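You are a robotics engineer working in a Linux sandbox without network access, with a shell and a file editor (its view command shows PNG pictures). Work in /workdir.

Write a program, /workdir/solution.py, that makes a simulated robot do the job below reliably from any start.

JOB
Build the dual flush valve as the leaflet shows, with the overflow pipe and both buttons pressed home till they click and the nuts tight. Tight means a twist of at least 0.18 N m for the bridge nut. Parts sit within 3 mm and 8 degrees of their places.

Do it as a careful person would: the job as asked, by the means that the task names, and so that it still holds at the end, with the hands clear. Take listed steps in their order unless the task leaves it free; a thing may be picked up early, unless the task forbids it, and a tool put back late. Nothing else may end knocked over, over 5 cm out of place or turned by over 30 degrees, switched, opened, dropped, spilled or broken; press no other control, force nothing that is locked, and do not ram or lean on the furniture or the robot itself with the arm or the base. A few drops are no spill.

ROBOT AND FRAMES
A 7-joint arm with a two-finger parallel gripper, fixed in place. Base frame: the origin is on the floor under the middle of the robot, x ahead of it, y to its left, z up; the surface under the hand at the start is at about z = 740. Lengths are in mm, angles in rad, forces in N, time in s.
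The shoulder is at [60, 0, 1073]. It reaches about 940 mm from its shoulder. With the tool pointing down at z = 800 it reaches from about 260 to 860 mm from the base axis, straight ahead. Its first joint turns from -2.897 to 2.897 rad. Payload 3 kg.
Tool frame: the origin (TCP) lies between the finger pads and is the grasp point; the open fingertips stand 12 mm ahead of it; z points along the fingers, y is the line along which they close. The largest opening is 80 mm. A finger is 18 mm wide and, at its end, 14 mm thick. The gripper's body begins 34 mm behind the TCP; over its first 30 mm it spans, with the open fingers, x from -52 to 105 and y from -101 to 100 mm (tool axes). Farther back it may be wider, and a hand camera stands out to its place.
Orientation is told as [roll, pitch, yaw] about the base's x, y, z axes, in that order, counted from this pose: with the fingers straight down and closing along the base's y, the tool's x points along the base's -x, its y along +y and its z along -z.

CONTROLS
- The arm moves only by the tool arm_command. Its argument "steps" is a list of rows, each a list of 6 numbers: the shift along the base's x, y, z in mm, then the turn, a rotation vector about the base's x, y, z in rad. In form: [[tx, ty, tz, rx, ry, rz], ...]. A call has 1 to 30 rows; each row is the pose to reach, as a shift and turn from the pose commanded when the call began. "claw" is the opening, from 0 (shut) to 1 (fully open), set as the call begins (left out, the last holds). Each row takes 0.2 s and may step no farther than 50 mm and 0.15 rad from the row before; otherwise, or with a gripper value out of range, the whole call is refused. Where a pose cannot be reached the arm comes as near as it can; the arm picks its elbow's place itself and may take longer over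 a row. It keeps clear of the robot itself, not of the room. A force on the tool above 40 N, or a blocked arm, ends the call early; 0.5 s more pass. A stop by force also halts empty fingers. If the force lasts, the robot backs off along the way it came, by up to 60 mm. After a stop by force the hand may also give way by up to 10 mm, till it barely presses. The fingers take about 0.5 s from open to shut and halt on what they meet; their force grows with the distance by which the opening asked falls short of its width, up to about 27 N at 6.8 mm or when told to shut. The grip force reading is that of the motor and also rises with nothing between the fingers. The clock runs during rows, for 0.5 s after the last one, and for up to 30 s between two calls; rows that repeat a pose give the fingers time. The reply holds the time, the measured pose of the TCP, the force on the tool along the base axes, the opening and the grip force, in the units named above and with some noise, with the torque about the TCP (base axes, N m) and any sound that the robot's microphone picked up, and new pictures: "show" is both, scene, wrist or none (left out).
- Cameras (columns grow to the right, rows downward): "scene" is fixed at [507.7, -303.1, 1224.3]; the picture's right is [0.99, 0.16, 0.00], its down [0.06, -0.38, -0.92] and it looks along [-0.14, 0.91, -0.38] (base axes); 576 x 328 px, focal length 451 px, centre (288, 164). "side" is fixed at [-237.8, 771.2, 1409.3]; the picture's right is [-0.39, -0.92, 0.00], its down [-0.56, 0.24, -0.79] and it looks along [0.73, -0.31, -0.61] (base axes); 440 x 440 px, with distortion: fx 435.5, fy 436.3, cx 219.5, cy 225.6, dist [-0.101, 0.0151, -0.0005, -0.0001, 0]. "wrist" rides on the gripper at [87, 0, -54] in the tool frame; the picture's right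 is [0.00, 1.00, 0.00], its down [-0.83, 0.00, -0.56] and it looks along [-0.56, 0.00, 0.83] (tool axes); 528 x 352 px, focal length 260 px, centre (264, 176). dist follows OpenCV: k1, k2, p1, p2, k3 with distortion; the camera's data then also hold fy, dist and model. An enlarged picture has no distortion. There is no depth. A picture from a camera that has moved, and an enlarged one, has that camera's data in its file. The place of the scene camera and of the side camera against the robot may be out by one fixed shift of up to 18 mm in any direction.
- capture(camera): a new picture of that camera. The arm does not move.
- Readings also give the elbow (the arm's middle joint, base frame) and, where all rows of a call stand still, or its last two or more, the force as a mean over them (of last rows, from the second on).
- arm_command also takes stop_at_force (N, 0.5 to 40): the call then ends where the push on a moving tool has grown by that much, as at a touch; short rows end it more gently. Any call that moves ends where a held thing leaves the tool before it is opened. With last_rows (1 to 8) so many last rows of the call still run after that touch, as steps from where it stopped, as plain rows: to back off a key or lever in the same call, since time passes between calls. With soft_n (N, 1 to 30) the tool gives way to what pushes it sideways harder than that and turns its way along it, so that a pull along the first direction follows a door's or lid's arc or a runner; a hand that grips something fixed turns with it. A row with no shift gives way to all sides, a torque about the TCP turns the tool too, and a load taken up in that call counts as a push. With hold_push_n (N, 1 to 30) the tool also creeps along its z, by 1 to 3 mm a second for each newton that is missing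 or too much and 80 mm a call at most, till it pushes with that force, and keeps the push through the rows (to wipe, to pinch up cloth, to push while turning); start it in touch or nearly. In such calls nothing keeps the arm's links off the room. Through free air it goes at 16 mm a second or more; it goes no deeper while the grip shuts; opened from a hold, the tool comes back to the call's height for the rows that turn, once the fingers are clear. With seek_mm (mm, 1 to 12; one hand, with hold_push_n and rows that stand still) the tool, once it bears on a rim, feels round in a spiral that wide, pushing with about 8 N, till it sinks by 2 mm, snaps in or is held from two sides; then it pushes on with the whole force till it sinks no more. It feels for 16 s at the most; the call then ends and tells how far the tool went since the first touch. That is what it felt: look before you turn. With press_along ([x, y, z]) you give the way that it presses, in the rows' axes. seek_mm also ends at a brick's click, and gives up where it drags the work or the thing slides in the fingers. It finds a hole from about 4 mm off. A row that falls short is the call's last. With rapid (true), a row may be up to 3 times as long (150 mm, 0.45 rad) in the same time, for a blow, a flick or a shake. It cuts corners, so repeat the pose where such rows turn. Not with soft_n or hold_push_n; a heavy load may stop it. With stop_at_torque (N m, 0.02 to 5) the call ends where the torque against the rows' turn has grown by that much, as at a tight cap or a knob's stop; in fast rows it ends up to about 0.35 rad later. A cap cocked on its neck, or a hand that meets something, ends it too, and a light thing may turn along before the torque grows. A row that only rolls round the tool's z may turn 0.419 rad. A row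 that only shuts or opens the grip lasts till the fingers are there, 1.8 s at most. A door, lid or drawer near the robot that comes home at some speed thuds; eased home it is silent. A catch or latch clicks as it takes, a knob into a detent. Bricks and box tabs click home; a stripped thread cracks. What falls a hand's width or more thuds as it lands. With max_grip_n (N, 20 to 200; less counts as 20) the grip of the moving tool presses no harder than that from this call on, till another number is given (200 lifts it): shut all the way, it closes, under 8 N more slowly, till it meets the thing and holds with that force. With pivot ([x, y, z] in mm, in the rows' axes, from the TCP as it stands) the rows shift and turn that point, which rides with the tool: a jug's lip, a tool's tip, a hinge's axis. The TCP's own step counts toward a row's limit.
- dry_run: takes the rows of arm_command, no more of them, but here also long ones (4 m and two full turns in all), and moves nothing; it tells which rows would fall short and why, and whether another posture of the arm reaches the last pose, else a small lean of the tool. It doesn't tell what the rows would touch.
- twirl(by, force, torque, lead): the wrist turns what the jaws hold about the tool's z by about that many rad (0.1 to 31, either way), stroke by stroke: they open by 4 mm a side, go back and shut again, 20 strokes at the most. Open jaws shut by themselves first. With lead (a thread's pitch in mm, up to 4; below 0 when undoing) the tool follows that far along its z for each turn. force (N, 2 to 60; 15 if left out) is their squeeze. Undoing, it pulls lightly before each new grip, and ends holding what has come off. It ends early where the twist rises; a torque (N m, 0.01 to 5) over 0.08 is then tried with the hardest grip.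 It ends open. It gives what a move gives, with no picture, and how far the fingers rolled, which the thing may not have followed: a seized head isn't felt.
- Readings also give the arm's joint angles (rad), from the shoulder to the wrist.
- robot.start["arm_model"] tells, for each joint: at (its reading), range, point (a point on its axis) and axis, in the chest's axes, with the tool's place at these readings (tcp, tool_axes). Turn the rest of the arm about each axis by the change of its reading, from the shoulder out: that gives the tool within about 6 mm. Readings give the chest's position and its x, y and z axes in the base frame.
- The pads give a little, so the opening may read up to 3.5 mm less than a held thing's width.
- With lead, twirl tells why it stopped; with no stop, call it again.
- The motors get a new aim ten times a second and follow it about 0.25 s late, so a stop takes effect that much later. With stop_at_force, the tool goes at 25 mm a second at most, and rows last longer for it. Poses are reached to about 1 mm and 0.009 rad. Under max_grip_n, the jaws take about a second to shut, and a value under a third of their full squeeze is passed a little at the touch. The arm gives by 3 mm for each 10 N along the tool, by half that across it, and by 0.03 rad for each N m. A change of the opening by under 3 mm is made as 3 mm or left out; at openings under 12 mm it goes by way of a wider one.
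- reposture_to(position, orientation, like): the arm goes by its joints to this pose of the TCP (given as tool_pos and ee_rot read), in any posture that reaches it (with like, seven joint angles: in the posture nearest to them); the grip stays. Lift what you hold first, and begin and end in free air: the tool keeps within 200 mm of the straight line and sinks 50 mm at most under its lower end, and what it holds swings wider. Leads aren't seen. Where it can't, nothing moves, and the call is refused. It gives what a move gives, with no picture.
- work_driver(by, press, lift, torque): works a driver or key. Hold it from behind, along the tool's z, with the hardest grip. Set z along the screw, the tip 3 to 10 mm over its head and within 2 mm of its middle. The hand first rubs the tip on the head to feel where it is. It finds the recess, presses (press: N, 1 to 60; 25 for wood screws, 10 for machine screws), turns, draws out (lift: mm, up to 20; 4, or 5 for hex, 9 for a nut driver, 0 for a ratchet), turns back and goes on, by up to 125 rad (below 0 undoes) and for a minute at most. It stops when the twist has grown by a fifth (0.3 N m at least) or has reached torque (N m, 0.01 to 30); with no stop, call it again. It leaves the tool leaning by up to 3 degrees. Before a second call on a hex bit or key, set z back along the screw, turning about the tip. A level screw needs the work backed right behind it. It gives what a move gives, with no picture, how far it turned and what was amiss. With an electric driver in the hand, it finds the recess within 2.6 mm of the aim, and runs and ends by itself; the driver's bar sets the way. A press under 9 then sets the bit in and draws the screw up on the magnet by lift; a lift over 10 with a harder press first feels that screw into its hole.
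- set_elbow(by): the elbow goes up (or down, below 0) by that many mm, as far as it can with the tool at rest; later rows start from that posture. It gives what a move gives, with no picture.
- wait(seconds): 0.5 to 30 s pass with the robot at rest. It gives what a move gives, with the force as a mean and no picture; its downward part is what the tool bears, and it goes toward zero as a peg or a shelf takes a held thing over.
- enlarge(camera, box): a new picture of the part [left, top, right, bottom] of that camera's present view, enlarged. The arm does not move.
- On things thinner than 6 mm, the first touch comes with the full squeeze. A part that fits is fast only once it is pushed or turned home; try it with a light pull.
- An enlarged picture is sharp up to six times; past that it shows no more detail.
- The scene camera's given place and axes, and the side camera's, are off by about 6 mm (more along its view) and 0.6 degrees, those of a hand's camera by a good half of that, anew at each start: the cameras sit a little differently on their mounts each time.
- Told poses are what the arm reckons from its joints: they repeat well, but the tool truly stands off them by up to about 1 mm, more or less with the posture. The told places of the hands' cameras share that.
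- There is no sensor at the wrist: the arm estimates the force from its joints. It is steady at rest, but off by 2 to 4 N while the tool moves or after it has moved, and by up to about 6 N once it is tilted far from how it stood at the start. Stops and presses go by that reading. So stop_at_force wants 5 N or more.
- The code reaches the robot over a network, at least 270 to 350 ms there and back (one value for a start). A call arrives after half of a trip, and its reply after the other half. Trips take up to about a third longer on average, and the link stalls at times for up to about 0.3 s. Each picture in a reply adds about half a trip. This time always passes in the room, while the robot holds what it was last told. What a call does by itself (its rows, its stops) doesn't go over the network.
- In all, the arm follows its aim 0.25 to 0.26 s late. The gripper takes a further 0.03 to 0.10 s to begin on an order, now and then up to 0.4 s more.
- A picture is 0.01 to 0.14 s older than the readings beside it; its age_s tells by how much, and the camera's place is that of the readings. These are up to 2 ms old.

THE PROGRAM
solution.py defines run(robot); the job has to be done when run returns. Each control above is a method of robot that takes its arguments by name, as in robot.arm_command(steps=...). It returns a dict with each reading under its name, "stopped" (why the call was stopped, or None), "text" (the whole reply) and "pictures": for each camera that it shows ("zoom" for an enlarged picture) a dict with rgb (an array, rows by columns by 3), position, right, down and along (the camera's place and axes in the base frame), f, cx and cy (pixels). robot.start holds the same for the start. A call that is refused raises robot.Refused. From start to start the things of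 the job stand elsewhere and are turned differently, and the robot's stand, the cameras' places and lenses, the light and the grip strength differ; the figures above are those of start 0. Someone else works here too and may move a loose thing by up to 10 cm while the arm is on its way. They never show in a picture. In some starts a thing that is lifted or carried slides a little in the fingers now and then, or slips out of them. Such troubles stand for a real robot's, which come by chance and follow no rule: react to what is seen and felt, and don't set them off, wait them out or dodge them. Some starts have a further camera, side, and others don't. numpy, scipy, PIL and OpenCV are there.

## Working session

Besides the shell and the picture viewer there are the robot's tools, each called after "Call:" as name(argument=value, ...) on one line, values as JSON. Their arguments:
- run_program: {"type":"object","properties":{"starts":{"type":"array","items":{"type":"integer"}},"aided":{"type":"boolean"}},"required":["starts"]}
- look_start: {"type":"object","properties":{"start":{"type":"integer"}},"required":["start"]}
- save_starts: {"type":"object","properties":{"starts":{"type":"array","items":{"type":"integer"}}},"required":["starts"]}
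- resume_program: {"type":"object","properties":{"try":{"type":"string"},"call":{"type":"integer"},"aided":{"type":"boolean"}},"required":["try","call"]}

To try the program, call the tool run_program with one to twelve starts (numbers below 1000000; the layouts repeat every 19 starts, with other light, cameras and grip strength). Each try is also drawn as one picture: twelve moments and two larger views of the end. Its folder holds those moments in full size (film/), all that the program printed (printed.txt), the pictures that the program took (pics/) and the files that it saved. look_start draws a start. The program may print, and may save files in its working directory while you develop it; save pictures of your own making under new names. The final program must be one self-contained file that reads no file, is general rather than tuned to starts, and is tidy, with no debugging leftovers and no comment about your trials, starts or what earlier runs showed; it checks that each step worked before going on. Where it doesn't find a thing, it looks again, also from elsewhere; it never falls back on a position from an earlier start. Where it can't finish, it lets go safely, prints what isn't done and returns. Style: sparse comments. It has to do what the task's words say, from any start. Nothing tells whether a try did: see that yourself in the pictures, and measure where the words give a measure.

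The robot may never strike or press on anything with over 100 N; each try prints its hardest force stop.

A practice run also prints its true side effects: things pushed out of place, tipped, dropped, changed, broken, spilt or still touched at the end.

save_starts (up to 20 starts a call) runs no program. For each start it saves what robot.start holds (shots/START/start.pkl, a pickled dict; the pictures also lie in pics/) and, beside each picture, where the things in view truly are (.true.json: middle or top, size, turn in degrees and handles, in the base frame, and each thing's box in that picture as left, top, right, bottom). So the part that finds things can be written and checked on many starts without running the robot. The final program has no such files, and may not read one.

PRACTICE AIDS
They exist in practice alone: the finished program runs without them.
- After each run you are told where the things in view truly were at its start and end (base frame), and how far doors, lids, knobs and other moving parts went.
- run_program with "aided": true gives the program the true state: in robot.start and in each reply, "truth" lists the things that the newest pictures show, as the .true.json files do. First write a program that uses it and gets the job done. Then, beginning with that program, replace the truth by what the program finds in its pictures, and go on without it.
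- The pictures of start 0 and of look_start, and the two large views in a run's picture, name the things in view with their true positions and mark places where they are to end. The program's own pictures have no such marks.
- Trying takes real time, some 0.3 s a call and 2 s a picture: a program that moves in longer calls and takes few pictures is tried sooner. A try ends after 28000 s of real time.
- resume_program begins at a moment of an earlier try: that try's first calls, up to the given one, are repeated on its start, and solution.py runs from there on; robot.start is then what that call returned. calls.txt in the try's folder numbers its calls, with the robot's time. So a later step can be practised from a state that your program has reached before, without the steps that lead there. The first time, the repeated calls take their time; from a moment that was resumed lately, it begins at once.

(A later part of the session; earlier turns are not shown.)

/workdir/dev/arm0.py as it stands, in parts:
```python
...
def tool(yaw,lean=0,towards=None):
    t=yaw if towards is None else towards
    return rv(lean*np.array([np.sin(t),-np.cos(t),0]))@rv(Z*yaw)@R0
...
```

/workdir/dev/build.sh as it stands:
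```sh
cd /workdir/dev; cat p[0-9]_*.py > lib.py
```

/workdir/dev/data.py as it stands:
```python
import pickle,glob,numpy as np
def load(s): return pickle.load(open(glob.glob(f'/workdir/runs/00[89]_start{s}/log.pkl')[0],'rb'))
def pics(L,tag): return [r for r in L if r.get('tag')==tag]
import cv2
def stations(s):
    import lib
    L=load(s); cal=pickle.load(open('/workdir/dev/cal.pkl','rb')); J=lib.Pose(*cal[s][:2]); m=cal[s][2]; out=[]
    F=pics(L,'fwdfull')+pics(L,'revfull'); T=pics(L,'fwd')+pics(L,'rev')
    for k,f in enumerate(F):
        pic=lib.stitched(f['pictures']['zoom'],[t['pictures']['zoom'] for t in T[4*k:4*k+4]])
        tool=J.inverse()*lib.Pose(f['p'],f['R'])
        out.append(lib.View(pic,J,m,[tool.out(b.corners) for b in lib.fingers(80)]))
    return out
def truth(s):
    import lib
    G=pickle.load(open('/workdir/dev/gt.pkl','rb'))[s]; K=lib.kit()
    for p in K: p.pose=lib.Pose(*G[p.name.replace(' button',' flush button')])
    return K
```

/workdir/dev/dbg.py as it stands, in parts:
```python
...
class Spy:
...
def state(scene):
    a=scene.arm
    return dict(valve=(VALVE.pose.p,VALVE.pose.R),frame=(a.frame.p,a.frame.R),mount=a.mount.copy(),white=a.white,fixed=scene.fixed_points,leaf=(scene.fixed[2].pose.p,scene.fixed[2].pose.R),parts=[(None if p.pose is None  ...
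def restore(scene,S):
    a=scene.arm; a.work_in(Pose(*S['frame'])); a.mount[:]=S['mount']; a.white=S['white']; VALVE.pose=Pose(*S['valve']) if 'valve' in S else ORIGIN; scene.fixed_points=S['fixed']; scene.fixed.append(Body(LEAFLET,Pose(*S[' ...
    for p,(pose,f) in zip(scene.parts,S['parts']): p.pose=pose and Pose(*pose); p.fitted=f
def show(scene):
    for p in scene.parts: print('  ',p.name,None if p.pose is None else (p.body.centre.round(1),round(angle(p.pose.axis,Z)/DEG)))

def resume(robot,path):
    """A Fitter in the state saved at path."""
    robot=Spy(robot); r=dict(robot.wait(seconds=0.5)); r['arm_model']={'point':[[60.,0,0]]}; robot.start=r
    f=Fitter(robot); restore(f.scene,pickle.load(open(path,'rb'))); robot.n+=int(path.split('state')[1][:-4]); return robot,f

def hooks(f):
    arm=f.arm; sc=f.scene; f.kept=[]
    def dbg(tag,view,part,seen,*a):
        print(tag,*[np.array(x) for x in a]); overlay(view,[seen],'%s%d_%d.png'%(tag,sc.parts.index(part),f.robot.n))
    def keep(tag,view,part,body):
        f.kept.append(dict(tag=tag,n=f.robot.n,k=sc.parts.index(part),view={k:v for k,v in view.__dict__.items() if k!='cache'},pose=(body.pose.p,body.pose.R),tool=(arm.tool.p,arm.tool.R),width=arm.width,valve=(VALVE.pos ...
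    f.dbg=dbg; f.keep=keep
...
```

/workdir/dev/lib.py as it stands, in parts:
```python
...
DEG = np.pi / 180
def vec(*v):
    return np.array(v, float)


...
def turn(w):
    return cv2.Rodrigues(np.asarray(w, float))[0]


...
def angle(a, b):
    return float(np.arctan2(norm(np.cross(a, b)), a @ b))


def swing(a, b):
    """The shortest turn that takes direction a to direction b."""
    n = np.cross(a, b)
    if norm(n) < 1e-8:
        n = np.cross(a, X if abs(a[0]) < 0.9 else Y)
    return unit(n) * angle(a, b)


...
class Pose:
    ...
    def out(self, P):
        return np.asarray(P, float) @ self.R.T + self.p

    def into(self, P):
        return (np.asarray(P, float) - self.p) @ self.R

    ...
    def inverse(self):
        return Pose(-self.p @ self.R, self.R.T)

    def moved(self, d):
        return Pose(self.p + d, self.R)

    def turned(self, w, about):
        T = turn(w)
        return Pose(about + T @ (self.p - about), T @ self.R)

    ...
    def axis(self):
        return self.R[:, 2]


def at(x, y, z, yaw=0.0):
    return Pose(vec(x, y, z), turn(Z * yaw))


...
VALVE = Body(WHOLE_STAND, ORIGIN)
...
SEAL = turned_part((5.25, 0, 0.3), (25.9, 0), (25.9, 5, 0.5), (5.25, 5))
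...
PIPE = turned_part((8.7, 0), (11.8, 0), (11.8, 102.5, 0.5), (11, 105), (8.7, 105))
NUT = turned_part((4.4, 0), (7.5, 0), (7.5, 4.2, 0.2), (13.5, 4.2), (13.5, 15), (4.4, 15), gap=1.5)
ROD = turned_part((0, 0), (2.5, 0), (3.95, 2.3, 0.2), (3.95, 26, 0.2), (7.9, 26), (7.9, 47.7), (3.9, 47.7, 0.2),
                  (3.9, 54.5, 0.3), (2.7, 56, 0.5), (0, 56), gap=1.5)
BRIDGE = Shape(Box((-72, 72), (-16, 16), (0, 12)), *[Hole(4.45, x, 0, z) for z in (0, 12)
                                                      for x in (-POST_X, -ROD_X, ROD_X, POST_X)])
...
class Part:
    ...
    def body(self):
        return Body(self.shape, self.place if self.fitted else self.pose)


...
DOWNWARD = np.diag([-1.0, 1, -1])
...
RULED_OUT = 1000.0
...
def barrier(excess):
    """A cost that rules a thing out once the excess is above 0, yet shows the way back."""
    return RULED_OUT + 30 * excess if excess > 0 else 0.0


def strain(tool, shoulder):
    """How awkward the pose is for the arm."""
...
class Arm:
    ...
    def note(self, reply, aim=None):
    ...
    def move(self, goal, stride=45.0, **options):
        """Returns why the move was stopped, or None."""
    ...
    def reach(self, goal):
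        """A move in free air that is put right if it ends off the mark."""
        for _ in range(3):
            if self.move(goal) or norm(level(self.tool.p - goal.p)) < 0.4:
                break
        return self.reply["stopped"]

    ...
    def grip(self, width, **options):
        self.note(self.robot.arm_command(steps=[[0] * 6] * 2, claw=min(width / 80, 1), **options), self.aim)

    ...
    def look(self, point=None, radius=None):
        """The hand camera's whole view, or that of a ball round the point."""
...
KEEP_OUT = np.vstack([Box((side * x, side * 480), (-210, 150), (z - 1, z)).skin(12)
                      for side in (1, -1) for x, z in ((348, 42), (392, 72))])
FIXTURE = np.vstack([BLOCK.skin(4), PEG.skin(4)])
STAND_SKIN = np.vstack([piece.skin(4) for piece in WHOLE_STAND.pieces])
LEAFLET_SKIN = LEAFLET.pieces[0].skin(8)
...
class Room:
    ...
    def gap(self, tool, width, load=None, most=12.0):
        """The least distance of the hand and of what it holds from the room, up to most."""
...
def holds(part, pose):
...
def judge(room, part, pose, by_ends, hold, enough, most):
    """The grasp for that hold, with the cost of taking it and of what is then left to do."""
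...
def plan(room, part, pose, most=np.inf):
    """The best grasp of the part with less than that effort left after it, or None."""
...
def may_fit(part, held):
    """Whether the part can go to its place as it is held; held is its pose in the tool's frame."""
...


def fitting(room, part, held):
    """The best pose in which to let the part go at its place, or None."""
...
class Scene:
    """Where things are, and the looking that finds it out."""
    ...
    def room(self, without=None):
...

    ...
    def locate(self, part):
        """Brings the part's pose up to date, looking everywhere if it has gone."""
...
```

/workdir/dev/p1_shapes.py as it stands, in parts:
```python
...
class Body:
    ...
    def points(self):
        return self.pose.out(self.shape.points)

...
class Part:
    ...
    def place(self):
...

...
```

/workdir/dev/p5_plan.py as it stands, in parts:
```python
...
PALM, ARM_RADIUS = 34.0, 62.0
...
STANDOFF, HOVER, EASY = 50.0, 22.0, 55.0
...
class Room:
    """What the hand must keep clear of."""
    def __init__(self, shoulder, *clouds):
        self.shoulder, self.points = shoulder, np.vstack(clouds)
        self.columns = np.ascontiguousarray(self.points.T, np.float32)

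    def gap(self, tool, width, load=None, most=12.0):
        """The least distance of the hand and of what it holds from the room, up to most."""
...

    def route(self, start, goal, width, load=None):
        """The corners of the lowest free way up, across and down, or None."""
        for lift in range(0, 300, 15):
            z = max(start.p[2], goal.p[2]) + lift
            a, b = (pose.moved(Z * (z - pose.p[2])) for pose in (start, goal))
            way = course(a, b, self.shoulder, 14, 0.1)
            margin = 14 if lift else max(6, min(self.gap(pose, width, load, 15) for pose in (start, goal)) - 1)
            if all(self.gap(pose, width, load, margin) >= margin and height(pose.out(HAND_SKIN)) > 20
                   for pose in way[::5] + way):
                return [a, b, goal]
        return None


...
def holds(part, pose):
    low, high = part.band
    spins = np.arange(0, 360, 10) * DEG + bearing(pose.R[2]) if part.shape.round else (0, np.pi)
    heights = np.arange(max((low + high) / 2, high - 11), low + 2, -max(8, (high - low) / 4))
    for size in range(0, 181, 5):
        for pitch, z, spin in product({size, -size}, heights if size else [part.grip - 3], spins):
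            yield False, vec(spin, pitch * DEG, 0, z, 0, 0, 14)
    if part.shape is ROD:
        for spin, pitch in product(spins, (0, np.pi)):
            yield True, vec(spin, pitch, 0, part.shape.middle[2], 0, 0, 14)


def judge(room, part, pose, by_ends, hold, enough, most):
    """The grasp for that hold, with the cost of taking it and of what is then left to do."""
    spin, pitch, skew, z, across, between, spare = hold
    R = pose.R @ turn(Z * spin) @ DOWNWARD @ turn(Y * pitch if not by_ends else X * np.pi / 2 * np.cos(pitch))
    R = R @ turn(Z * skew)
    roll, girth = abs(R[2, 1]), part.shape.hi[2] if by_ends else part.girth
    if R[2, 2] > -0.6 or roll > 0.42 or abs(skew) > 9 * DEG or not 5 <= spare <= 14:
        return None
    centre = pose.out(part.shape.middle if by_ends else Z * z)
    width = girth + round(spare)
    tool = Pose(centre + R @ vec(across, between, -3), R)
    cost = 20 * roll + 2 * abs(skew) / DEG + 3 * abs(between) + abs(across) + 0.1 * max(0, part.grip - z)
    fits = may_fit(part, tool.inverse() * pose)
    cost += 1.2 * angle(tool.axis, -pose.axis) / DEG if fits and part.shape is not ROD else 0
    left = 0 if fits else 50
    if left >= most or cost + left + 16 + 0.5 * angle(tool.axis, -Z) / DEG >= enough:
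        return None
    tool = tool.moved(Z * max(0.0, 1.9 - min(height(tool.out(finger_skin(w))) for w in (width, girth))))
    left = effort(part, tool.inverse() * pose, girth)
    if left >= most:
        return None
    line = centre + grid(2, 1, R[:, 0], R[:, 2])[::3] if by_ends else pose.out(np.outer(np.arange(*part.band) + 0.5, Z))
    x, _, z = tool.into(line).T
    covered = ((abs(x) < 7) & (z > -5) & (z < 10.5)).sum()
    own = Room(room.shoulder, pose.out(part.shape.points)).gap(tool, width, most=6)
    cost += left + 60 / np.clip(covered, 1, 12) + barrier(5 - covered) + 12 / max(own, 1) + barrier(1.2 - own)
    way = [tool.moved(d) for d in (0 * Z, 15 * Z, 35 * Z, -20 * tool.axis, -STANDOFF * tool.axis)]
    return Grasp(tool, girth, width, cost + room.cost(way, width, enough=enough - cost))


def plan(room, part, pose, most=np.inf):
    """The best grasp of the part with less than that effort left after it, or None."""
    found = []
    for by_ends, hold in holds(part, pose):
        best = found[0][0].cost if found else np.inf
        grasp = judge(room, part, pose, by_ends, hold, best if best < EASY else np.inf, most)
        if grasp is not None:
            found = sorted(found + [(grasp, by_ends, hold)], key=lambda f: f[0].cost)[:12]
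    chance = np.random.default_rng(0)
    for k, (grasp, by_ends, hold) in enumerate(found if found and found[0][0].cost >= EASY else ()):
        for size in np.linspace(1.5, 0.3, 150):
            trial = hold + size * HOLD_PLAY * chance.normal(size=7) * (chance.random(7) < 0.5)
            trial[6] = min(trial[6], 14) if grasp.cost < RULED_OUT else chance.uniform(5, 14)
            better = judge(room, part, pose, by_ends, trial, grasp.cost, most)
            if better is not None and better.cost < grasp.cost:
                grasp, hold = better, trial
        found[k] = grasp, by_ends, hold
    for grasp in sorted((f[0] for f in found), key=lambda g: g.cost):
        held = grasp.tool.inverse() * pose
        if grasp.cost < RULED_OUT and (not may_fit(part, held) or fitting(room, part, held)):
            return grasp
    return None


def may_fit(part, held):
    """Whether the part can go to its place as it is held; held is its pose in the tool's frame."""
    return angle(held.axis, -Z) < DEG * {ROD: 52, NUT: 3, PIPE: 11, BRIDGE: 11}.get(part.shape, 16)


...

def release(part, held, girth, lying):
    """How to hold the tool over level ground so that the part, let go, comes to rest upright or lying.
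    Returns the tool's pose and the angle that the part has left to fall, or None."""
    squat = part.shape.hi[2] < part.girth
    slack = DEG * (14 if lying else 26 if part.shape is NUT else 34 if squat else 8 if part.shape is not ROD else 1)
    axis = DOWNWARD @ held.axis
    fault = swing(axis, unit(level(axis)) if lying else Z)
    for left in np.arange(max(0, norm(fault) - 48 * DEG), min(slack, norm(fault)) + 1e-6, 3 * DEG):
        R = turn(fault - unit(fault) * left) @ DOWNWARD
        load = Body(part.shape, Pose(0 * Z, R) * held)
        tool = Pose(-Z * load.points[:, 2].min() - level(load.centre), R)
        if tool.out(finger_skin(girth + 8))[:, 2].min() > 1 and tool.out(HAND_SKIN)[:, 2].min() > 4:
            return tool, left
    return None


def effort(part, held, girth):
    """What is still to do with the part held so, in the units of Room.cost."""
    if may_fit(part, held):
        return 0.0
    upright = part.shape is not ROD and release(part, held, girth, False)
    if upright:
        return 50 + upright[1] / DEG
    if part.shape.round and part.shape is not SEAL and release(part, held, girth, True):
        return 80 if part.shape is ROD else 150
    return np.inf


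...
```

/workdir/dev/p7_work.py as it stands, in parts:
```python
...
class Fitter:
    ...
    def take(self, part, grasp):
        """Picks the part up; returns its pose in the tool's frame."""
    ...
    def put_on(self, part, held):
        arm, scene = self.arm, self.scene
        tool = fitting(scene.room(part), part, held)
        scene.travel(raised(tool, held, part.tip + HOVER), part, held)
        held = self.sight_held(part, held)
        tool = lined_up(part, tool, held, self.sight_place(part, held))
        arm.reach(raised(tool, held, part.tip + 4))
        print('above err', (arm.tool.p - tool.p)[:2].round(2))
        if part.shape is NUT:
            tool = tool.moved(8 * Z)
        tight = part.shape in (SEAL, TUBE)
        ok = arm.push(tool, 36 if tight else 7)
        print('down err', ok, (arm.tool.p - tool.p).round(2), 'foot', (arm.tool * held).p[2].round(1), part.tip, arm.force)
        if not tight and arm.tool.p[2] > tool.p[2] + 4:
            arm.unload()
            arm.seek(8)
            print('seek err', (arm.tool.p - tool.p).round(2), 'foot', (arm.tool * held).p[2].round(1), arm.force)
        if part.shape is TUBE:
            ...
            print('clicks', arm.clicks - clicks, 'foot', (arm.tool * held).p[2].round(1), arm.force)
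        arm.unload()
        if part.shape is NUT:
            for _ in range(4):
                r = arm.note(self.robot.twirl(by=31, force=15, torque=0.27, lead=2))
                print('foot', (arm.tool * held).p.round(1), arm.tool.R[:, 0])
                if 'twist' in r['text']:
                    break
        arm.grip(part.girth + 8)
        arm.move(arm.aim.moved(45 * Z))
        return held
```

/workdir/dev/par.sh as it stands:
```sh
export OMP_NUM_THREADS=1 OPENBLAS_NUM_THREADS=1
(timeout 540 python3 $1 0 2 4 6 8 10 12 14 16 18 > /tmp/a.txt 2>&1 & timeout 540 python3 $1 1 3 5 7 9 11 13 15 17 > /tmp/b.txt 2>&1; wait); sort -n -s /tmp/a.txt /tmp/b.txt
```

View /workdir/start0/pics/000_scene.png

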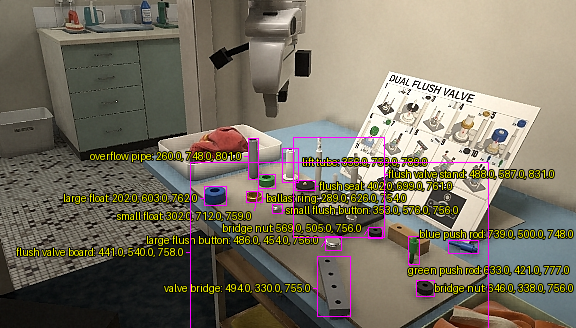

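View /workdir/runs/021_start8/film.png

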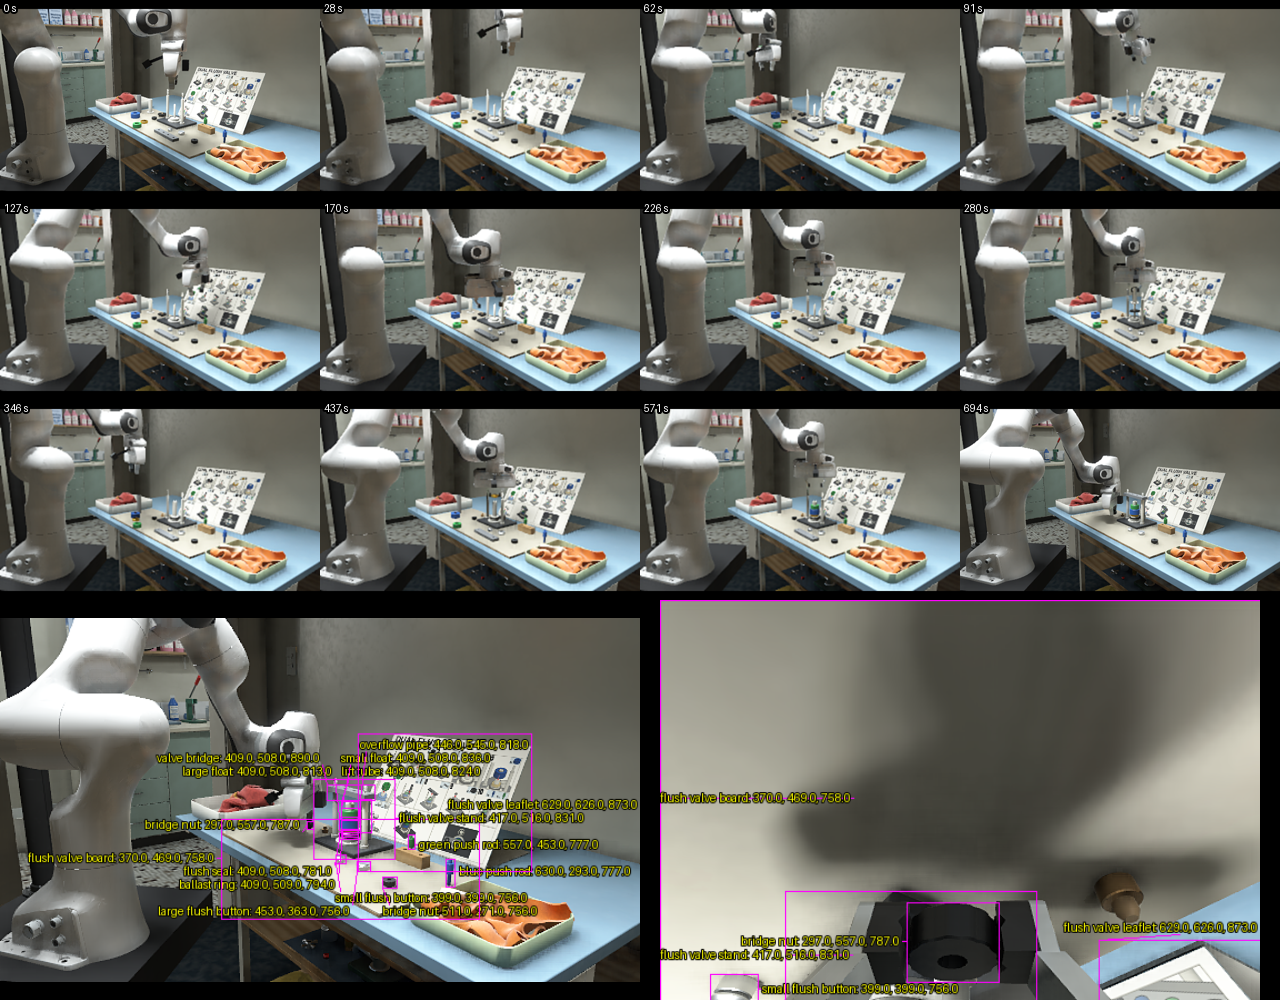

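```bash
cd /workdir/dev; cat > d2.py <<'EOF'
from dbg import *
import sys
def offline(path, shoulder_base=(60,0,1073)):
    S=pickle.load(open(path,'rb'))
    class A: pass
    a=A(); a.frame=at(0,0,0); a.mount=np.zeros(6); a.shoulder=Pose(*S['frame']).into(shoulder_base); a.work_in=lambda f:None
    sc=Scene(a); restore(sc,S); return sc
if __name__=='__main__':
    sc=offline('/workdir/runs/021_start6/state132.pkl'); show(sc); print(sc.arm.shoulder)
    p=sc.parts[1]; room=sc.room(p)
    import lib
    found=[]
    for e,h in holds(p,p.pose):
        g=judge(room,p,p.pose,e,h,np.inf,np.inf)
        if g and g.cost<RULED_OUT: found.append((g.cost,h,g))
    found.sort(key=lambda f:f[0])
    for c,h,g in found[:25]:
        held=g.tool.inverse()*p.pose
        print(round(c),(h[:3]/DEG).round(),h[3],may_fit(p,held),fitting(room,p,held) is not None)
EOF
python3 d2.py
```

```text
   flush seal (array([-0.1, -0.5, 32. ]), 0)
   lift tube (array([-221.5,   61.5,   39.5]), 0)
   ballast ring (array([-49.8, -98.7,   5.4]), 0)
   large float (array([-218.6, -186.7,   12.9]), 0)
   small float (array([-193.9,  -70. ,   10. ]), 0)
   overflow pipe (array([-274.9,  -35.1,   52.5]), 0)
   valve bridge (array([ 129.1, -165.6,    5.6]), 0)
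   left bridge nut (array([246.8,  21.3,   7.3]), 0)
   right bridge nut (array([300.9,  26.3,   7.5]), 0)
   green push rod (array([ 225.3, -189.1,   28. ]), 0)
   blue push rod (array([   7.1, -194.2,   27.9]), 0)
   small button (array([259.9, -81.2,   6.7]), 0)
   large button (array([173. ,   2.5,   7.1]), 0)
[ 114.36 -705.1   324.61]
52 [120. -15.   0.] 66.0 True False
52 [110. -15.   0.] 66.0 True False
53 [100. -15.   0.] 66.0 True False
54 [110. -15.   0.] 51.75 True False
55 [ 90. -15.   0.] 66.0 True False
55 [100. -15.   0.] 51.75 True False
56 [290.  15.   0.] 66.0 True False
56 [280.  15.   0.] 66.0 True False
56 [300.  15.   0.] 66.0 True False
57 [270.  15.   0.] 66.0 True False
58 [290.  15.   0.] 51.75 True False
58 [280.  15.   0.] 51.75 True False
73 [120. -15.   0.] 51.75 True False
78 [300.  15.   0.] 51.75 True False
82 [110. -20.   0.] 66.0 False False
82 [110. -25.   0.] 66.0 False False
84 [100. -25.   0.] 66.0 False False
84 [100. -20.   0.] 66.0 False False
85 [110. -20.   0.] 51.75 False False
86 [100. -25.   0.] 51.75 False False
86 [ 90. -20.   0.] 66.0 False False
86 [100. -20.   0.] 51.75 False False
86 [ 90. -25.   0.] 66.0 False False
86 [290.  25.   0.] 66.0 False False
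86 [290.  20.   0.] 66.0 False False
```

```bash
cd /workdir/dev; python3 - <<'EOF'
import re
s=open('p5_plan.py').read()
s=s.replace('''        self.columns = np.ascontiguousarray(self.points.T, np.float32)
''','''        self.columns = np.ascontiguousarray(self.points.T, np.float32)
        self.known_holds = {}
''')
s=s.replace('''    def route(self, start''','''    def admits(self, part, held):
        """Whether the part can go to its place as it is held, with room to spare."""
        if not may_fit(part, held):
            return False
        key = part, *np.round(held.axis * 25), *np.round(held.p / 3)
        if key not in self.known_holds:
            self.known_holds[key] = next(fittings(self, part, held, 2.5), None) is not None
        return self.known_holds[key]

    def route(self, start''')
s=s.replace("left = effort(part, tool.inverse() * pose, girth)","left = effort(room, part, tool.inverse() * pose, girth)")
s=s.replace('''def effort(part, held, girth):
    """What is still to do with the part held so, in the units of Room.cost."""
    if may_fit(part, held):''','''def effort(room, part, held, girth):
    """What is still to do with the part held so, in the units of Room.cost."""
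    if room.admits(part, held):''')
s=s.replace('''    for grasp in sorted((f[0] for f in found), key=lambda g: g.cost):
        held = grasp.tool.inverse() * pose
        if grasp.cost < RULED_OUT and (not may_fit(part, held) or fitting(room, part, held)):
            return grasp
    return None
''','''    return min((f[0] for f in found if f[0].cost < RULED_OUT), key=lambda g: g.cost, default=None)
''')
a=s.index('def may_fit'); b=s.index('def release')
s=s[:a]+'''def may_fit(part, held, slack=0.0):
    """Whether the part is held straight enough for its place; held is its pose in the tool's frame."""
    return angle(held.axis, -Z) < slack + DEG * {ROD: 52, PIPE: 11, BRIDGE: 11}.get(part.shape, 16)


def fittings(room, part, held, least):
    """Ever better poses in which to let the part go at its place."""
    best = RULED_OUT
    for spin in np.arange(0, 360, 6 if part.shape.round else 180) * DEG:
        tool = part.place * at(0, 0, 0, spin) * held.inverse()
        if not part.seat.p[:2].any():
            tip = tool.into(VALVE.pose.out(Z * part.tip))[2] - 11 * np.sin(angle(tool.axis, -Z))
            tool = tool.moved(Z * max(0, 4 - PALM - tip) / -tool.axis[2])
        rise = part.tip + HOVER - (tool * held).p[2]
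        cost = room.cost([tool.moved(Z * z) for z in np.linspace(0, rise, 5)], part.girth + 8, least, best)
        if cost < best:
            best = cost
            yield tool


def fitting(room, part, held):
    """The best pose in which to let the part go at its place, or None."""
    return [None, *fittings(room, part, held, 1.2)][-1] if may_fit(part, held, 4 * DEG) else None


'''+s[b:]
s=s.replace("barrier(5 - covered)","barrier((2 if part.shape is SEAL else 5) - covered)")
s=s.replace("if part.shape.round and part.shape is not SEAL and release","if part.shape.round and part.shape is not SEAL and release")
open('p5_plan.py','w').write(s)
EOF
sh build.sh; sh par.sh g0.py
```

```text
 0 18s ltub:[l10 p10 g12 c42] rnut:[l9 p9 g6 c48] brod:[l20 p90 g5 c157 ax]NOSET
 1 35s ltub:[l24 p117 g3 c226]>(243,-37 l27 t90)[l37 p53 g9 c103]>(220,-70 l48 t5)[l0 p0 g12 c19] vbri:[l5 p5 g12 c40] sbut:[l12 p78 g7 c123]>(-160,-150 l45 t33)[l0 p0 g12 c20]
 2 26s ltub:[l10 p10 g12 c43] lnut:[l4 p95 g12 c172]>(-224,-144 l5 t90)[l24 p66 g12 c112]>(-220,-150 l45 t21)[l0 p0 g12 c20] sbut:[l0 p0 g3 c45] lbut:[l7 p39 g5 c106]>(180,-130 l27 t12)[l0 p0 g12 c20]
 3  4s sflo:[l5 p5 g9 c35] lnut:[l10 p10 g10 c41]
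 4 17s grod:[l0 p0 g4 c48] brod:[l8 p85 g5 c118]NOSET
 5 16s sflo:[l20 p5 g12 c53] rnut:[l5 p5 g8 c31] grod:[l9 p99 g8 c106]NOSET sbut:[l10 p10 g8 c44]
 6 16s ltub:[l13 p13 g12 c50] lbut:[l6 p6 g5 c45]
 7  4s lbut:[l15 p15 g11 c55]
 8  4s rnut:[l10 p10 g10 c39]
 9 20s ltub:[l24 p24 g12 c82]>(40,-130 l24 t0)[l0 p0 g12 c19] sflo:[l26 p0 g9 c51] rnut:[l1 p45 g12 c74]>(-220,-150 l45 t0)[l0 p0 g12 c20]
10  3s
11 11s vbri:[l20 p20 g8 c91]>(-140,-150 l20 t0)[l0 p0 g12 c22] lnut:[l5 p5 g12 c32] rnut:FAIL
12 35s brin:[l23 p0 g4 c63] lnut:[l3 p45 g12 c78]>(-160,-130 l45 t0)[l0 p0 g9 c19] brod:[l11 p11 g9 c26]
13  7s brin:[l22 p0 g12 c46]
14  4s
15  8s lnut:[l10 p10 g4 c50] rnut:[l0 p50 g12 c84]>(-200,-130 l45 t5)[l0 p0 g12 c20]
16 11s rnut:[l10 p10 g9 c42] grod:[l10 p10 g10 c26]
17  4s lnut:[l15 p5 g12 c38]
18 19s grod:[l27 p27 g5 c51] sbut:[l18 p15 g12 c54]
```

```bash
cd /workdir/dev; cat > g2.py <<'EOF'
from lib import *
from data import *
import time,sys
np.set_printoptions(precision=1, suppress=True, linewidth=200)
cal=pickle.load(open('cal.pkl','rb')); LF=pickle.load(open('leaf.pkl','rb'))
def setup(s,k):
    K=truth(s); sh=Pose(*cal[s][:2]).into([60,0,1073]); leaf=Pose(*LF[s]).moved(3*Z)
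    for p in K[:k]: p.pose=p.place; p.fitted=True
    p=K[k]
    return K,p,Room(sh,FIXTURE,STAND_SKIN,KEEP_OUT[(KEEP_OUT[:,0]<0)|(KEEP_OUT[:,1]<45)],leaf.out(LEAFLET_SKIN),*[q.body.points for q in K if q is not p])
if __name__=='__main__':
  for s,k in (4,10),(5,9):
    K,p,room=setup(s,k); print(s,room.shoulder,p.body.centre,p.pose.axis)
    for pitch in (-50,-45,-40,-30,30,40,45,50):
      line=[]
      for z in (37,43,47):
        R=DOWNWARD@turn(Y*pitch*DEG); tool=Pose(Z*z+R@vec(0,0,-3),R); held=tool.inverse()
        best=None
        for spin in np.arange(0,360,6)*DEG:
            t=p.place*at(0,0,0,spin)*held.inverse()
            g=min(room.gap(t.moved(Z*h),24) for h in (0,10,30)); st=strain(t,room.shoulder)
            if st<1000 and (best is None or g>best[0]): best=(round(g,1),round(spin/DEG),round(st))
        line.append(best)
      print(pitch,line)
EOF
python3 g2.py
```

```text
4 [  13.  -656.1  324.1] [120.3 113.1   0.1] [0.  1.  0.2]
-50 [(-0.2, 180, 8), (4.4, 204, 7), (8.3, 204, 7)]
-45 [(-0.1, 168, 8), (4.5, 192, 7), (8.4, 192, 7)]
-40 [(0.4, 192, 7), (4.9, 192, 7), (8.7, 168, 8)]
-30 [(0.0, 180, 6), (5.2, 180, 6), (9.0, 180, 6)]
30 [(0.8, 180, 4), (5.2, 0, 6), (9.0, 0, 6)]
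40 [(0.4, 348, 8), (4.9, 348, 7), (8.7, 12, 6)]
45 [(-0.7, 30, 5), (4.3, 330, 9), (8.1, 30, 5)]
50 [(-0.8, 330, 9), (3.1, 30, 6), (5.7, 324, 10)]
5 [ -38.2 -655.9  323.4] [-137.4  125.9   -1.3] [-0.1  1.   0. ]
-50 [(0.0, 138, 11), (4.3, 216, 12), (8.3, 216, 12)]
-45 [(-0.5, 222, 11), (4.3, 216, 8), (8.3, 210, 7)]
-40 [(-0.2, 132, 9), (4.3, 216, 6), (8.3, 210, 6)]
-30 [(-0.0, 36, 9), (4.9, 24, 8), (8.8, 24, 8)]
30 [(0.8, 0, 6), (5.2, 180, 4), (9.0, 180, 4)]
40 [(0.4, 192, 6), (4.9, 192, 6), (8.7, 168, 4)]
45 [(-0.5, 318, 10), (4.3, 324, 9), (8.1, 150, 3)]
50 [(0.0, 318, 10), (4.3, 324, 10), (7.2, 324, 10)]
```

```bash
cd /workdir/dev; python3 - <<'EOF'
s=open('p5_plan.py').read()
s=s.replace('''    heights = np.arange(max((low + high) / 2, high - 11), low + 2, -max(8, (high - low) / 4))
''','''    heights = [part.grip - 1.5, *np.arange(max((low + high) / 2, high - 24), low + 2, -max(8, (high - low) / 4))]
''')
s=s.replace("heights if size else [part.grip - 3]","heights if size else [part.grip - 3]")
open('p5_plan.py','w').write(s)
EOF
sh build.sh; sh par.sh g0.py
```

```text
 0 31s ltub:[l10 p10 g12 c42] rnut:[l9 p9 g6 c49] brod:[l20 p90 g5 c157 ax]>(207,-155 l0 t90)[l38 p52 g8 c46]
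 1 36s ltub:[l24 p116 g4 c227]>(243,-37 l26 t90)[l37 p53 g9 c103]>(220,-70 l48 t5)[l0 p0 g12 c19] vbri:[l5 p5 g12 c40] brod:[l5 p5 g12 c22] sbut:[l11 p79 g7 c121]>(-160,-150 l45 t34)[l0 p0 g12 c20]
 2 18s ltub:[l10 p10 g12 c43] lnut:[l21 p70 g12 c120]>(-220,-150 l45 t25)[l0 p0 g12 c20] sbut:[l0 p0 g3 c45] lbut:[l8 p39 g5 c106]>(180,-130 l27 t12)[l0 p0 g12 c20]
 3  5s sflo:[l5 p5 g9 c35] lnut:[l10 p10 g10 c41]
 4 24s grod:[l5 p5 g10 c26] brod:[l8 p85 g5 c119]>(-196,-124 l5 t90)[l40 p50 g9 c44]
 5 35s sflo:[l13 p10 g12 c44] rnut:[l5 p5 g8 c31] grod:[l8 p98 g10 c107]>(180,-138 l8 t90)[l40 p50 g6 c47] sbut:[l10 p10 g8 c44]
 6 18s ltub:[l13 p13 g12 c50] lbut:[l7 p7 g6 c47]
 7  6s grod:[l5 p5 g12 c23] lbut:[l15 p15 g11 c55]
 8  5s rnut:[l10 p10 g10 c39]
 9 19s ltub:[l24 p24 g12 c82]>(40,-130 l24 t0)[l0 p0 g12 c19] sflo:[l26 p0 g9 c51] rnut:[l1 p45 g12 c74]>(-220,-150 l45 t0)[l0 p0 g12 c19] grod:[l5 p5 g7 c26]
10  4s
11 13s vbri:[l27 p27 g8 c93]>(-140,-150 l27 t0)[l0 p0 g12 c21] lnut:[l5 p5 g12 c32] rnut:[l25 p68 g6 c179]>(-220,-150 l48 t20)[l0 p0 g12 c19]
12 36s brin:[l24 p0 g4 c63] lnut:[l3 p45 g12 c77]>(-160,-130 l45 t0)[l0 p0 g8 c19] brod:[l15 p15 g9 c27]
13  9s brin:[l22 p0 g12 c46]
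14  5s
15  9s lnut:[l10 p10 g6 c50] rnut:[l0 p50 g12 c84]>(-200,-130 l45 t5)[l0 p0 g12 c20]
16  6s rnut:[l5 p15 g11 c41] grod:[l10 p10 g8 c26]
17  5s lnut:[l15 p5 g12 c38]
18  8s grod:[l15 p15 g6 c33] sbut:[l18 p15 g12 c54]
```

```bash
cd /workdir/dev; python3 - <<'EOF'
s=open('p7_work.py').read()
a=s.index('        if part.shape is NUT:\n            for _ in range(4)'); b=s.index("        arm.move(arm.aim.moved(45 * Z))")
s=s[:a]+'''        arm.grip(part.girth + 8)
        if part.shape is NUT:
            foot = (arm.tool * held).p
            tool = arm.aim.turned(swing(arm.aim.axis, -Z), foot)
            arm.reach(Pose(foot + Z * part.grip, tool.R))
            self.robot.loud = True
            for _ in range(4):
                r = arm.note(self.robot.twirl(by=31, force=15, torque=0.27, lead=2))
                print('tool', arm.tool.p.round(1), arm.tool.R[:, 0])
                print(r['text'][-600:])
                if 'twist' in r['text']:
                    break
            self.robot.loud = False
'''+s[b:]
open('p7_work.py','w').write(s)
EOF
sh build.sh; cat > ../solution.py <<'EOF'
import sys; sys.path.insert(0,'/workdir/dev')
from dbg import *
def run(robot):
    robot,f=resume(robot,'/workdir/runs/021_start8/state509.pkl'); sc=f.scene; arm=f.arm; hooks(f); t0=time.time()
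    try:
      for part in sc.parts:
        if part.fitted: continue
        for k in range(3):
          try:
            print('==',part.name,robot.n,round(time.time()-t0))
            sc.locate(part); g=plan(sc.room(part),part,part.pose)
            held=f.take(part,g)
            held=f.put_on(part,held); break
          except Trouble as e:
            print(e, arm.tool.p); arm.grip(max(arm.width,g.width)); arm.move(arm.aim.moved(40*Z))
        part.pose=part.place; part.fitted=True
        v=arm.look(part.body.centre,part.shape.reach+20); f.keep('placed',v,part,part.body); t=robot.truth[part.name.replace(' button',' flush button').replace('left ','').replace('right ','')]; print('true',arm.frame.into(t['centre'])-part.body.centre)
        pickle.dump(state(sc),open('state%d.pkl'%robot.n,'wb'))
    finally:
      pickle.dump(f.kept,open('kept.pkl','wb'))
EOF
```

```text
(no output)
```

Call:
resume_program(try="021_start8", call=509, aided=true)

```text
start 8: the program ran to its end; ended at 1238 s after 211 calls; force stops 0; side effects: none; picture: runs/022_start8/film.png
truly, at the start (base frame, mm): flush seal middle [331.0, 628.0, 761.0], turned -45.0 degrees; lift tube middle [252.0, 693.0, 789.0], turned 158.0 degrees; ballast ring middle [257.0, 500.0, 754.0], turned 138.0 degrees; large float middle [190.0, 583.0, 762.0], turned -69.0 degrees; small float middle [238.0, 429.0, 759.0], turned -155.0 degrees; valve bridge middle [388.0, 333.0, 755.0], turned -48.0 degrees; green push rod middle [557.0, 453.0, 777.0], turned -28.0 degrees; blue push rod middle [629.0, 293.0, 777.0], turned -34.0 degrees; overflow pipe middle [190.0, 677.0, 801.0], turned -45.0 degrees; bridge nut middle [298.0, 558.0, 756.0], turned 77.0 degrees; small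 flush button middle [399.0, 399.0, 756.0], turned -153.0 degrees; bridge nut middle [511.0, 271.0, 756.0], turned 137.0 degrees; large flush button middle [453.0, 363.0, 756.0], turned -9.0 degrees; apricot towel middle [676.0, 130.0, 759.0], its own corners [[551.0, 133.0, 747.0], [684.0, 6.0, 747.0], [800.0, 140.0, 792.0], [683.0, 268.0, 747.0]], 30% lying open; towel basket middle [681.0, 136.0, 757.0], turned -45.0 degrees; flush valve board middle [370.0, 469.0, 758.0], turned -45.0 degrees
truly, at the end (base frame, mm): flush seal middle [409.0, 508.0, 781.0], turned -37.0 degrees; lift tube middle [409.0, 508.0, 824.0], turned -153.0 degrees; ballast ring middle [409.0, 508.0, 794.0], turned 128.0 degrees; large float middle [409.0, 508.0, 813.0], turned -81.0 degrees; small float middle [409.0, 508.0, 836.0], turned -144.0 degrees; valve bridge middle [409.0, 508.0, 890.0], turned -45.0 degrees; green push rod middle [397.0, 520.0, 898.0], turned 8.0 degrees; blue push rod middle [421.0, 496.0, 898.0], turned 74.0 degrees; overflow pipe middle [445.0, 544.0, 818.0], turned -100.0 degrees; bridge nut middle [369.0, 547.0, 903.0], turned 71.0 degrees; small flush button middle [397.0, 520.0, 925.0], turned -136.0 degrees; bridge nut middle [448.0, 468.0, 903.0], turned -145.0 degrees; large flush button middle [421.0, 496.0, 925.0], turned 9.0 degrees; flush valve stand middle [417.0, 516.0, 831.0], turned -45.0 degrees; flush valve board middle [370.0, 469.0, 758.0], turned -45.0 degrees; flush valve leaflet middle [629.0, 626.0, 873.0], turned -42.0 degrees
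08
strokes: 6
  #574 twirl {'by': 31, 'force': 15, 'torque': 0.27, 'lead': 2} F [1.1, 0.7, -0.9] T [0.01, 0.08, -0.09] w 41.7 0.0 ['mean force: [1.13, 0.83, -0.98]', 'fingers rolled: 2.356', 'strokes: 3', 'stopped: the twist at the wrist rose to the torque asked for']
tool [ 56.1   0.3 160.7] [-0.44 -0.9   0.01]
t: 1054.5
tool_pos: [448.5, 467.1, 909.2]
ee_rot: [0.0, 0.01, 0.337]
contact_force: [1.1, 0.7, -0.9]
mean force: [1.13, 0.83, -0.98]
ft_torque: [0.01, 0.08, -0.09]
width: 41.7
finger_force: 0.0
joint angles: [0.632, 0.396, 0.257, 1.986, -0.133, 0.785, 0.627]
elbow: [205.9, 132.1, 1333.8]
chest position: [0.1, -0.1, 1073.0]
chest axes: [[1.0, 0.0, 0.0], [0.0, 1.0, 0.0], [0.0, 0.0, 1.0]]
fingers rolled: 2.356
strokes: 3
stopped: the twist at the wrist rose to the torque asked for
true [-0.41 -0.52  0.74]
== green push rod 576 1005
held [0.68 0.7 ] [ 0.09 -0.15 -0.69] [ 0.   -0.01  0.  ]
held [0.73 0.71] [-0.27  0.73  0.35] [ 0.01 -0.01  0.  ]
stand [0.52 0.58] [ 0.9  -0.39  0.01] 0.003658855450001437
onto [0.94 0.55] [-0.88  1.17  0.04]
above err [0.01 0.04]
down err False [-0.27  0.33  1.37] foot 121.3 146.3 [ 1.26 -3.4  11.  ]
true [-1.84  2.    1.24]
== blue push rod 614 1096
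held [0.75 0.67] [-0.15 -0.09 -0.76] [ 0.01 -0.    0.  ]
held [0.66 0.71] [-0.27 -0.19  1.13] [ 0.01 -0.01  0.  ]
stand [0.59 0.56] [-0.07  0.03  0.01] 0.0011863095521669478
onto [0.85 0.54] [-0.59  0.88  0.03]
above err [-0.13 -0.6 ]
down err False [-0.2  -0.25  1.29] foot 120.5 146.3 [-0.63  0.92  6.3 ]
true [-1.85  0.31  1.24]
== small button 654 1204
held [0.89 0.67] [ 0.09 -0.56 -1.5 ] [-0.01  0.01  0.  ]
held [0.88 0.68] [0.02 0.02 0.88] [-0.    0.01  0.  ]
stand [0.73 0.45] [ 0.1  -0.07  0.01] 0.001499658263689488
onto [0.42 0.81] [0.12 0.18 0.  ]
above err [ 0.28 -0.01]
down err False [-0.21  0.49  2.91] foot 170.3 176.3 [-0.22 -0.92  9.  ]
  #682 arm_command {} F [-2.3, -3.1, 17.3] T [0.1, -0.21, 0.0] w 21.1 31.2 ['heard: snap']
clicks 1 foot 169.1 [ 0.55 -3.82 17.3 ]
true [-1.89  0.59  1.24]
== large button 686 1280
held [0.93 0.72] [ 0.03 -0.5   0.08] [-0.  0.  0.]
held [0.82 0.73] [ 0.05  0.07 -0.1 ] [-0.01  0.    0.  ]
stand [0.81 0.32] [-0.3   0.18  0.  ] -0.0015440123803521749
onto [0.74 0.81] [-0.36  0.31  0.01]
above err [-0.33  0.12]
down err False [0.02 0.33 2.13] foot 170.5 176.3 [-1.28 -1.83  9.6 ]
  #716 arm_command {} F [-1.7, -0.8, 16.7] T [-0.02, -0.13, 0.13] w 29.2 31.4 ['heard: snap']
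clicks 1 foot 169.3 [-0.64 -1.76 16.7 ]
true [-0.93  0.96  1.24]
```

View /workdir/runs/022_start8/film.png

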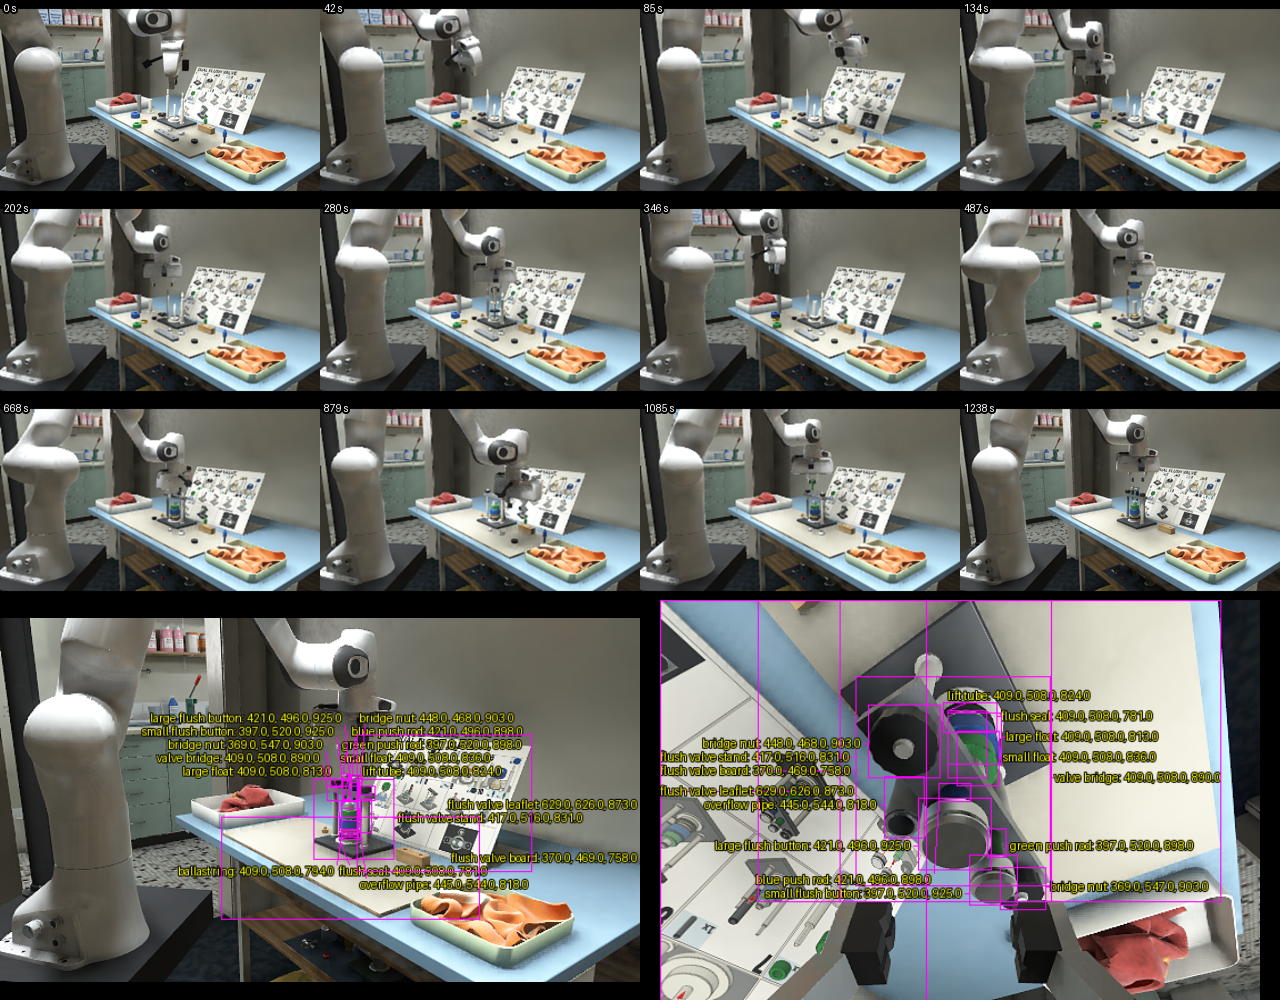

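```bash
cd /workdir/runs/022_start8; grep -n -v '^\(t:\|tool_pos\|ee_rot\|chest\|elbow\|joint a\|contact_f\|mean f\|finger_f\|width\|ft_t\)' printed.txt | cut -c1-300 | head -42
```

```text
1:== left bridge nut 510 0
2:held [0.82 0.74] [ 0.2  -0.37 -0.47] [-0.02 -0.   -0.  ]
3:held [0.87 0.73] [ 0.06  0.27 -0.15] [-0.01 -0.   -0.  ]
4:stand [0.69 0.15] [ 0.25 -0.41 -0.  ] -0.007730289142204897
5:above err [-0.15  0.02]
6:down err True [-0.01 -0.27  0.57] foot 155.0 165.0 [0.08 0.92 3.3 ]
7:  #538 twirl {'by': 31, 'force': 15, 'torque': 0.27, 'lead': 2} F [0.3, 1.3, -0.6] T [-0.12, -0.09, -0.04] w 42.5 0.0 ['mean force: [0.25, 1.24, -0.62]', 'fingers rolled: 19.373', 'strokes: 7']
8:tool [-56.1   0.7 165.4] [-0.86  0.51 -0.  ]
21:fingers rolled: 19.373
22:strokes: 7
23:  #539 twirl {'by': 31, 'force': 15, 'torque': 0.27, 'lead': 2} F [0.4, -0.4, -1.6] T [0.02, -0.04, -0.04] w 42.9 0.1 ['mean force: [0.4, -0.29, -1.49]', 'fingers rolled: 15.533', 'strokes: 6']
24:tool [-56.2   0.4 161.4] [-0.93  0.37  0.  ]
37:fingers rolled: 15.533
38:strokes: 6
39:  #540 twirl {'by': 31, 'force': 15, 'torque': 0.27, 'lead': 2} F [0.8, 0.7, -1.0] T [-0.11, 0.1, -0.12] w 41.7 0.1 ['mean force: [0.77, 0.72, -0.91]', 'fingers rolled: 2.862', 'strokes: 4', 'stopped: the twist at the wrist rose to the torque asked for']
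40:tool [-56.6   1.  160.9] [ 0.94 -0.35 -0.01]
53:fingers rolled: 2.862
54:strokes: 4
55:stopped: the twist at the wrist rose to the torque asked for
56:true [ 294.58  -96.47 -146.26]
57:== right bridge nut 542 498
58:held [0.94 0.71] [ 0.14 -0.4  -0.5 ] [-0.02 -0.    0.  ]
59:held [0.88 0.72] [-0.02 -0.28  0.04] [ 0.  0. -0.]
60:stand [0.72 0.53] [-0.4  -0.18  0.01] 0.005436793126105861
61:above err [ 0.1  -0.21]
62:down err True [ 0.31 -0.14  0.4 ] foot 154.7 165.0 [ 1.41 -1.56  2.4 ]
63:  #572 twirl {'by': 31, 'force': 15, 'torque': 0.27, 'lead': 2} F [1.2, -0.2, -0.5] T [-0.02, 0.01, 0.08] w 42.9 0.0 ['mean force: [1.11, -0.21, -0.67]', 'fingers rolled: 19.024', 'strokes: 7']
64:tool [ 55.6   0.3 165. ] [-0.99  0.12 -0.01]
77:fingers rolled: 19.024
78:strokes: 7
79:  #573 twirl {'by': 31, 'force': 15, 'torque': 0.27, 'lead': 2} F [0.9, 0.1, -0.7] T [0.09, 0.13, 0.13] w 41.7 0.1 ['mean force: [0.88, 0.0, -0.81]', 'fingers rolled: 15.708', 'strokes: 6']
80:tool [ 55.8   0.3 161.4] [-0.99  0.13  0.  ]
93:fingers rolled: 15.708
94:strokes: 6
95:  #574 twirl {'by': 31, 'force': 15, 'torque': 0.27, 'lead': 2} F [1.1, 0.7, -0.9] T [0.01, 0.08, -0.09] w 41.7 0.0 ['mean force: [1.13, 0.83, -0.98]', 'fingers rolled: 2.356', 'strokes: 3', 'stopped: the twist at the wrist rose to the torque asked for']
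96:tool [ 56.1   0.3 160.7] [-0.44 -0.9   0.01]
109:fingers rolled: 2.356
110:strokes: 3
111:stopped: the twist at the wrist rose to the torque asked for
112:true [-0.41 -0.52  0.74]
113:== green push rod 576 1005
114:held [0.68 0.7 ] [ 0.09 -0.15 -0.69] [ 0.   -0.01  0.  ]
```

```bash
cd /workdir; grep -n twirl runs/022_start8/calls.txt | cut -c1-200; cat > solution.py <<'EOF'
import numpy as np
def run(robot):
    print({k:v for k,v in robot.start.items() if k not in ('text','pictures','truth','arm_model')})
    def nut(r): return [(t['centre'],{k:v for k,v in t.items() if 'turn' in k or 'yaw' in k}) for t in r.get('truth') or [] if 'nut' in t['name'] or 'stand' in t['name']]
    def read(tag):
        R=[robot.wait(seconds=0.5) for _ in range(5)]; T=np.array([r['ft_torque'][2] for r in R]); c=robot.capture(camera='scene')
        print(tag,'yaw',R[-1]['ee_rot'][2],'Tz %.3f +- %.3f'%(T.mean(),T.std()),R[-1]['width'],[n[1] for n in nut(c)])
    read('open')
    robot.arm_command(steps=[[0]*6]*3,claw=0); read('shut')
    for k in range(14):
        r=robot.arm_command(steps=[[0,0,0,0,0,-0.02 if k<9 else -0.1]]); 
        if r.get('heard'): print(r['heard'])
        read(k)
EOF
```

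```text
538:538 773.8 s twirl
539:539 833.8 s twirl
540:540 866.0 s twirl
572:572 970.1 s twirl
573:573 1030.3 s twirl
574:574 1054.5 s twirl
```

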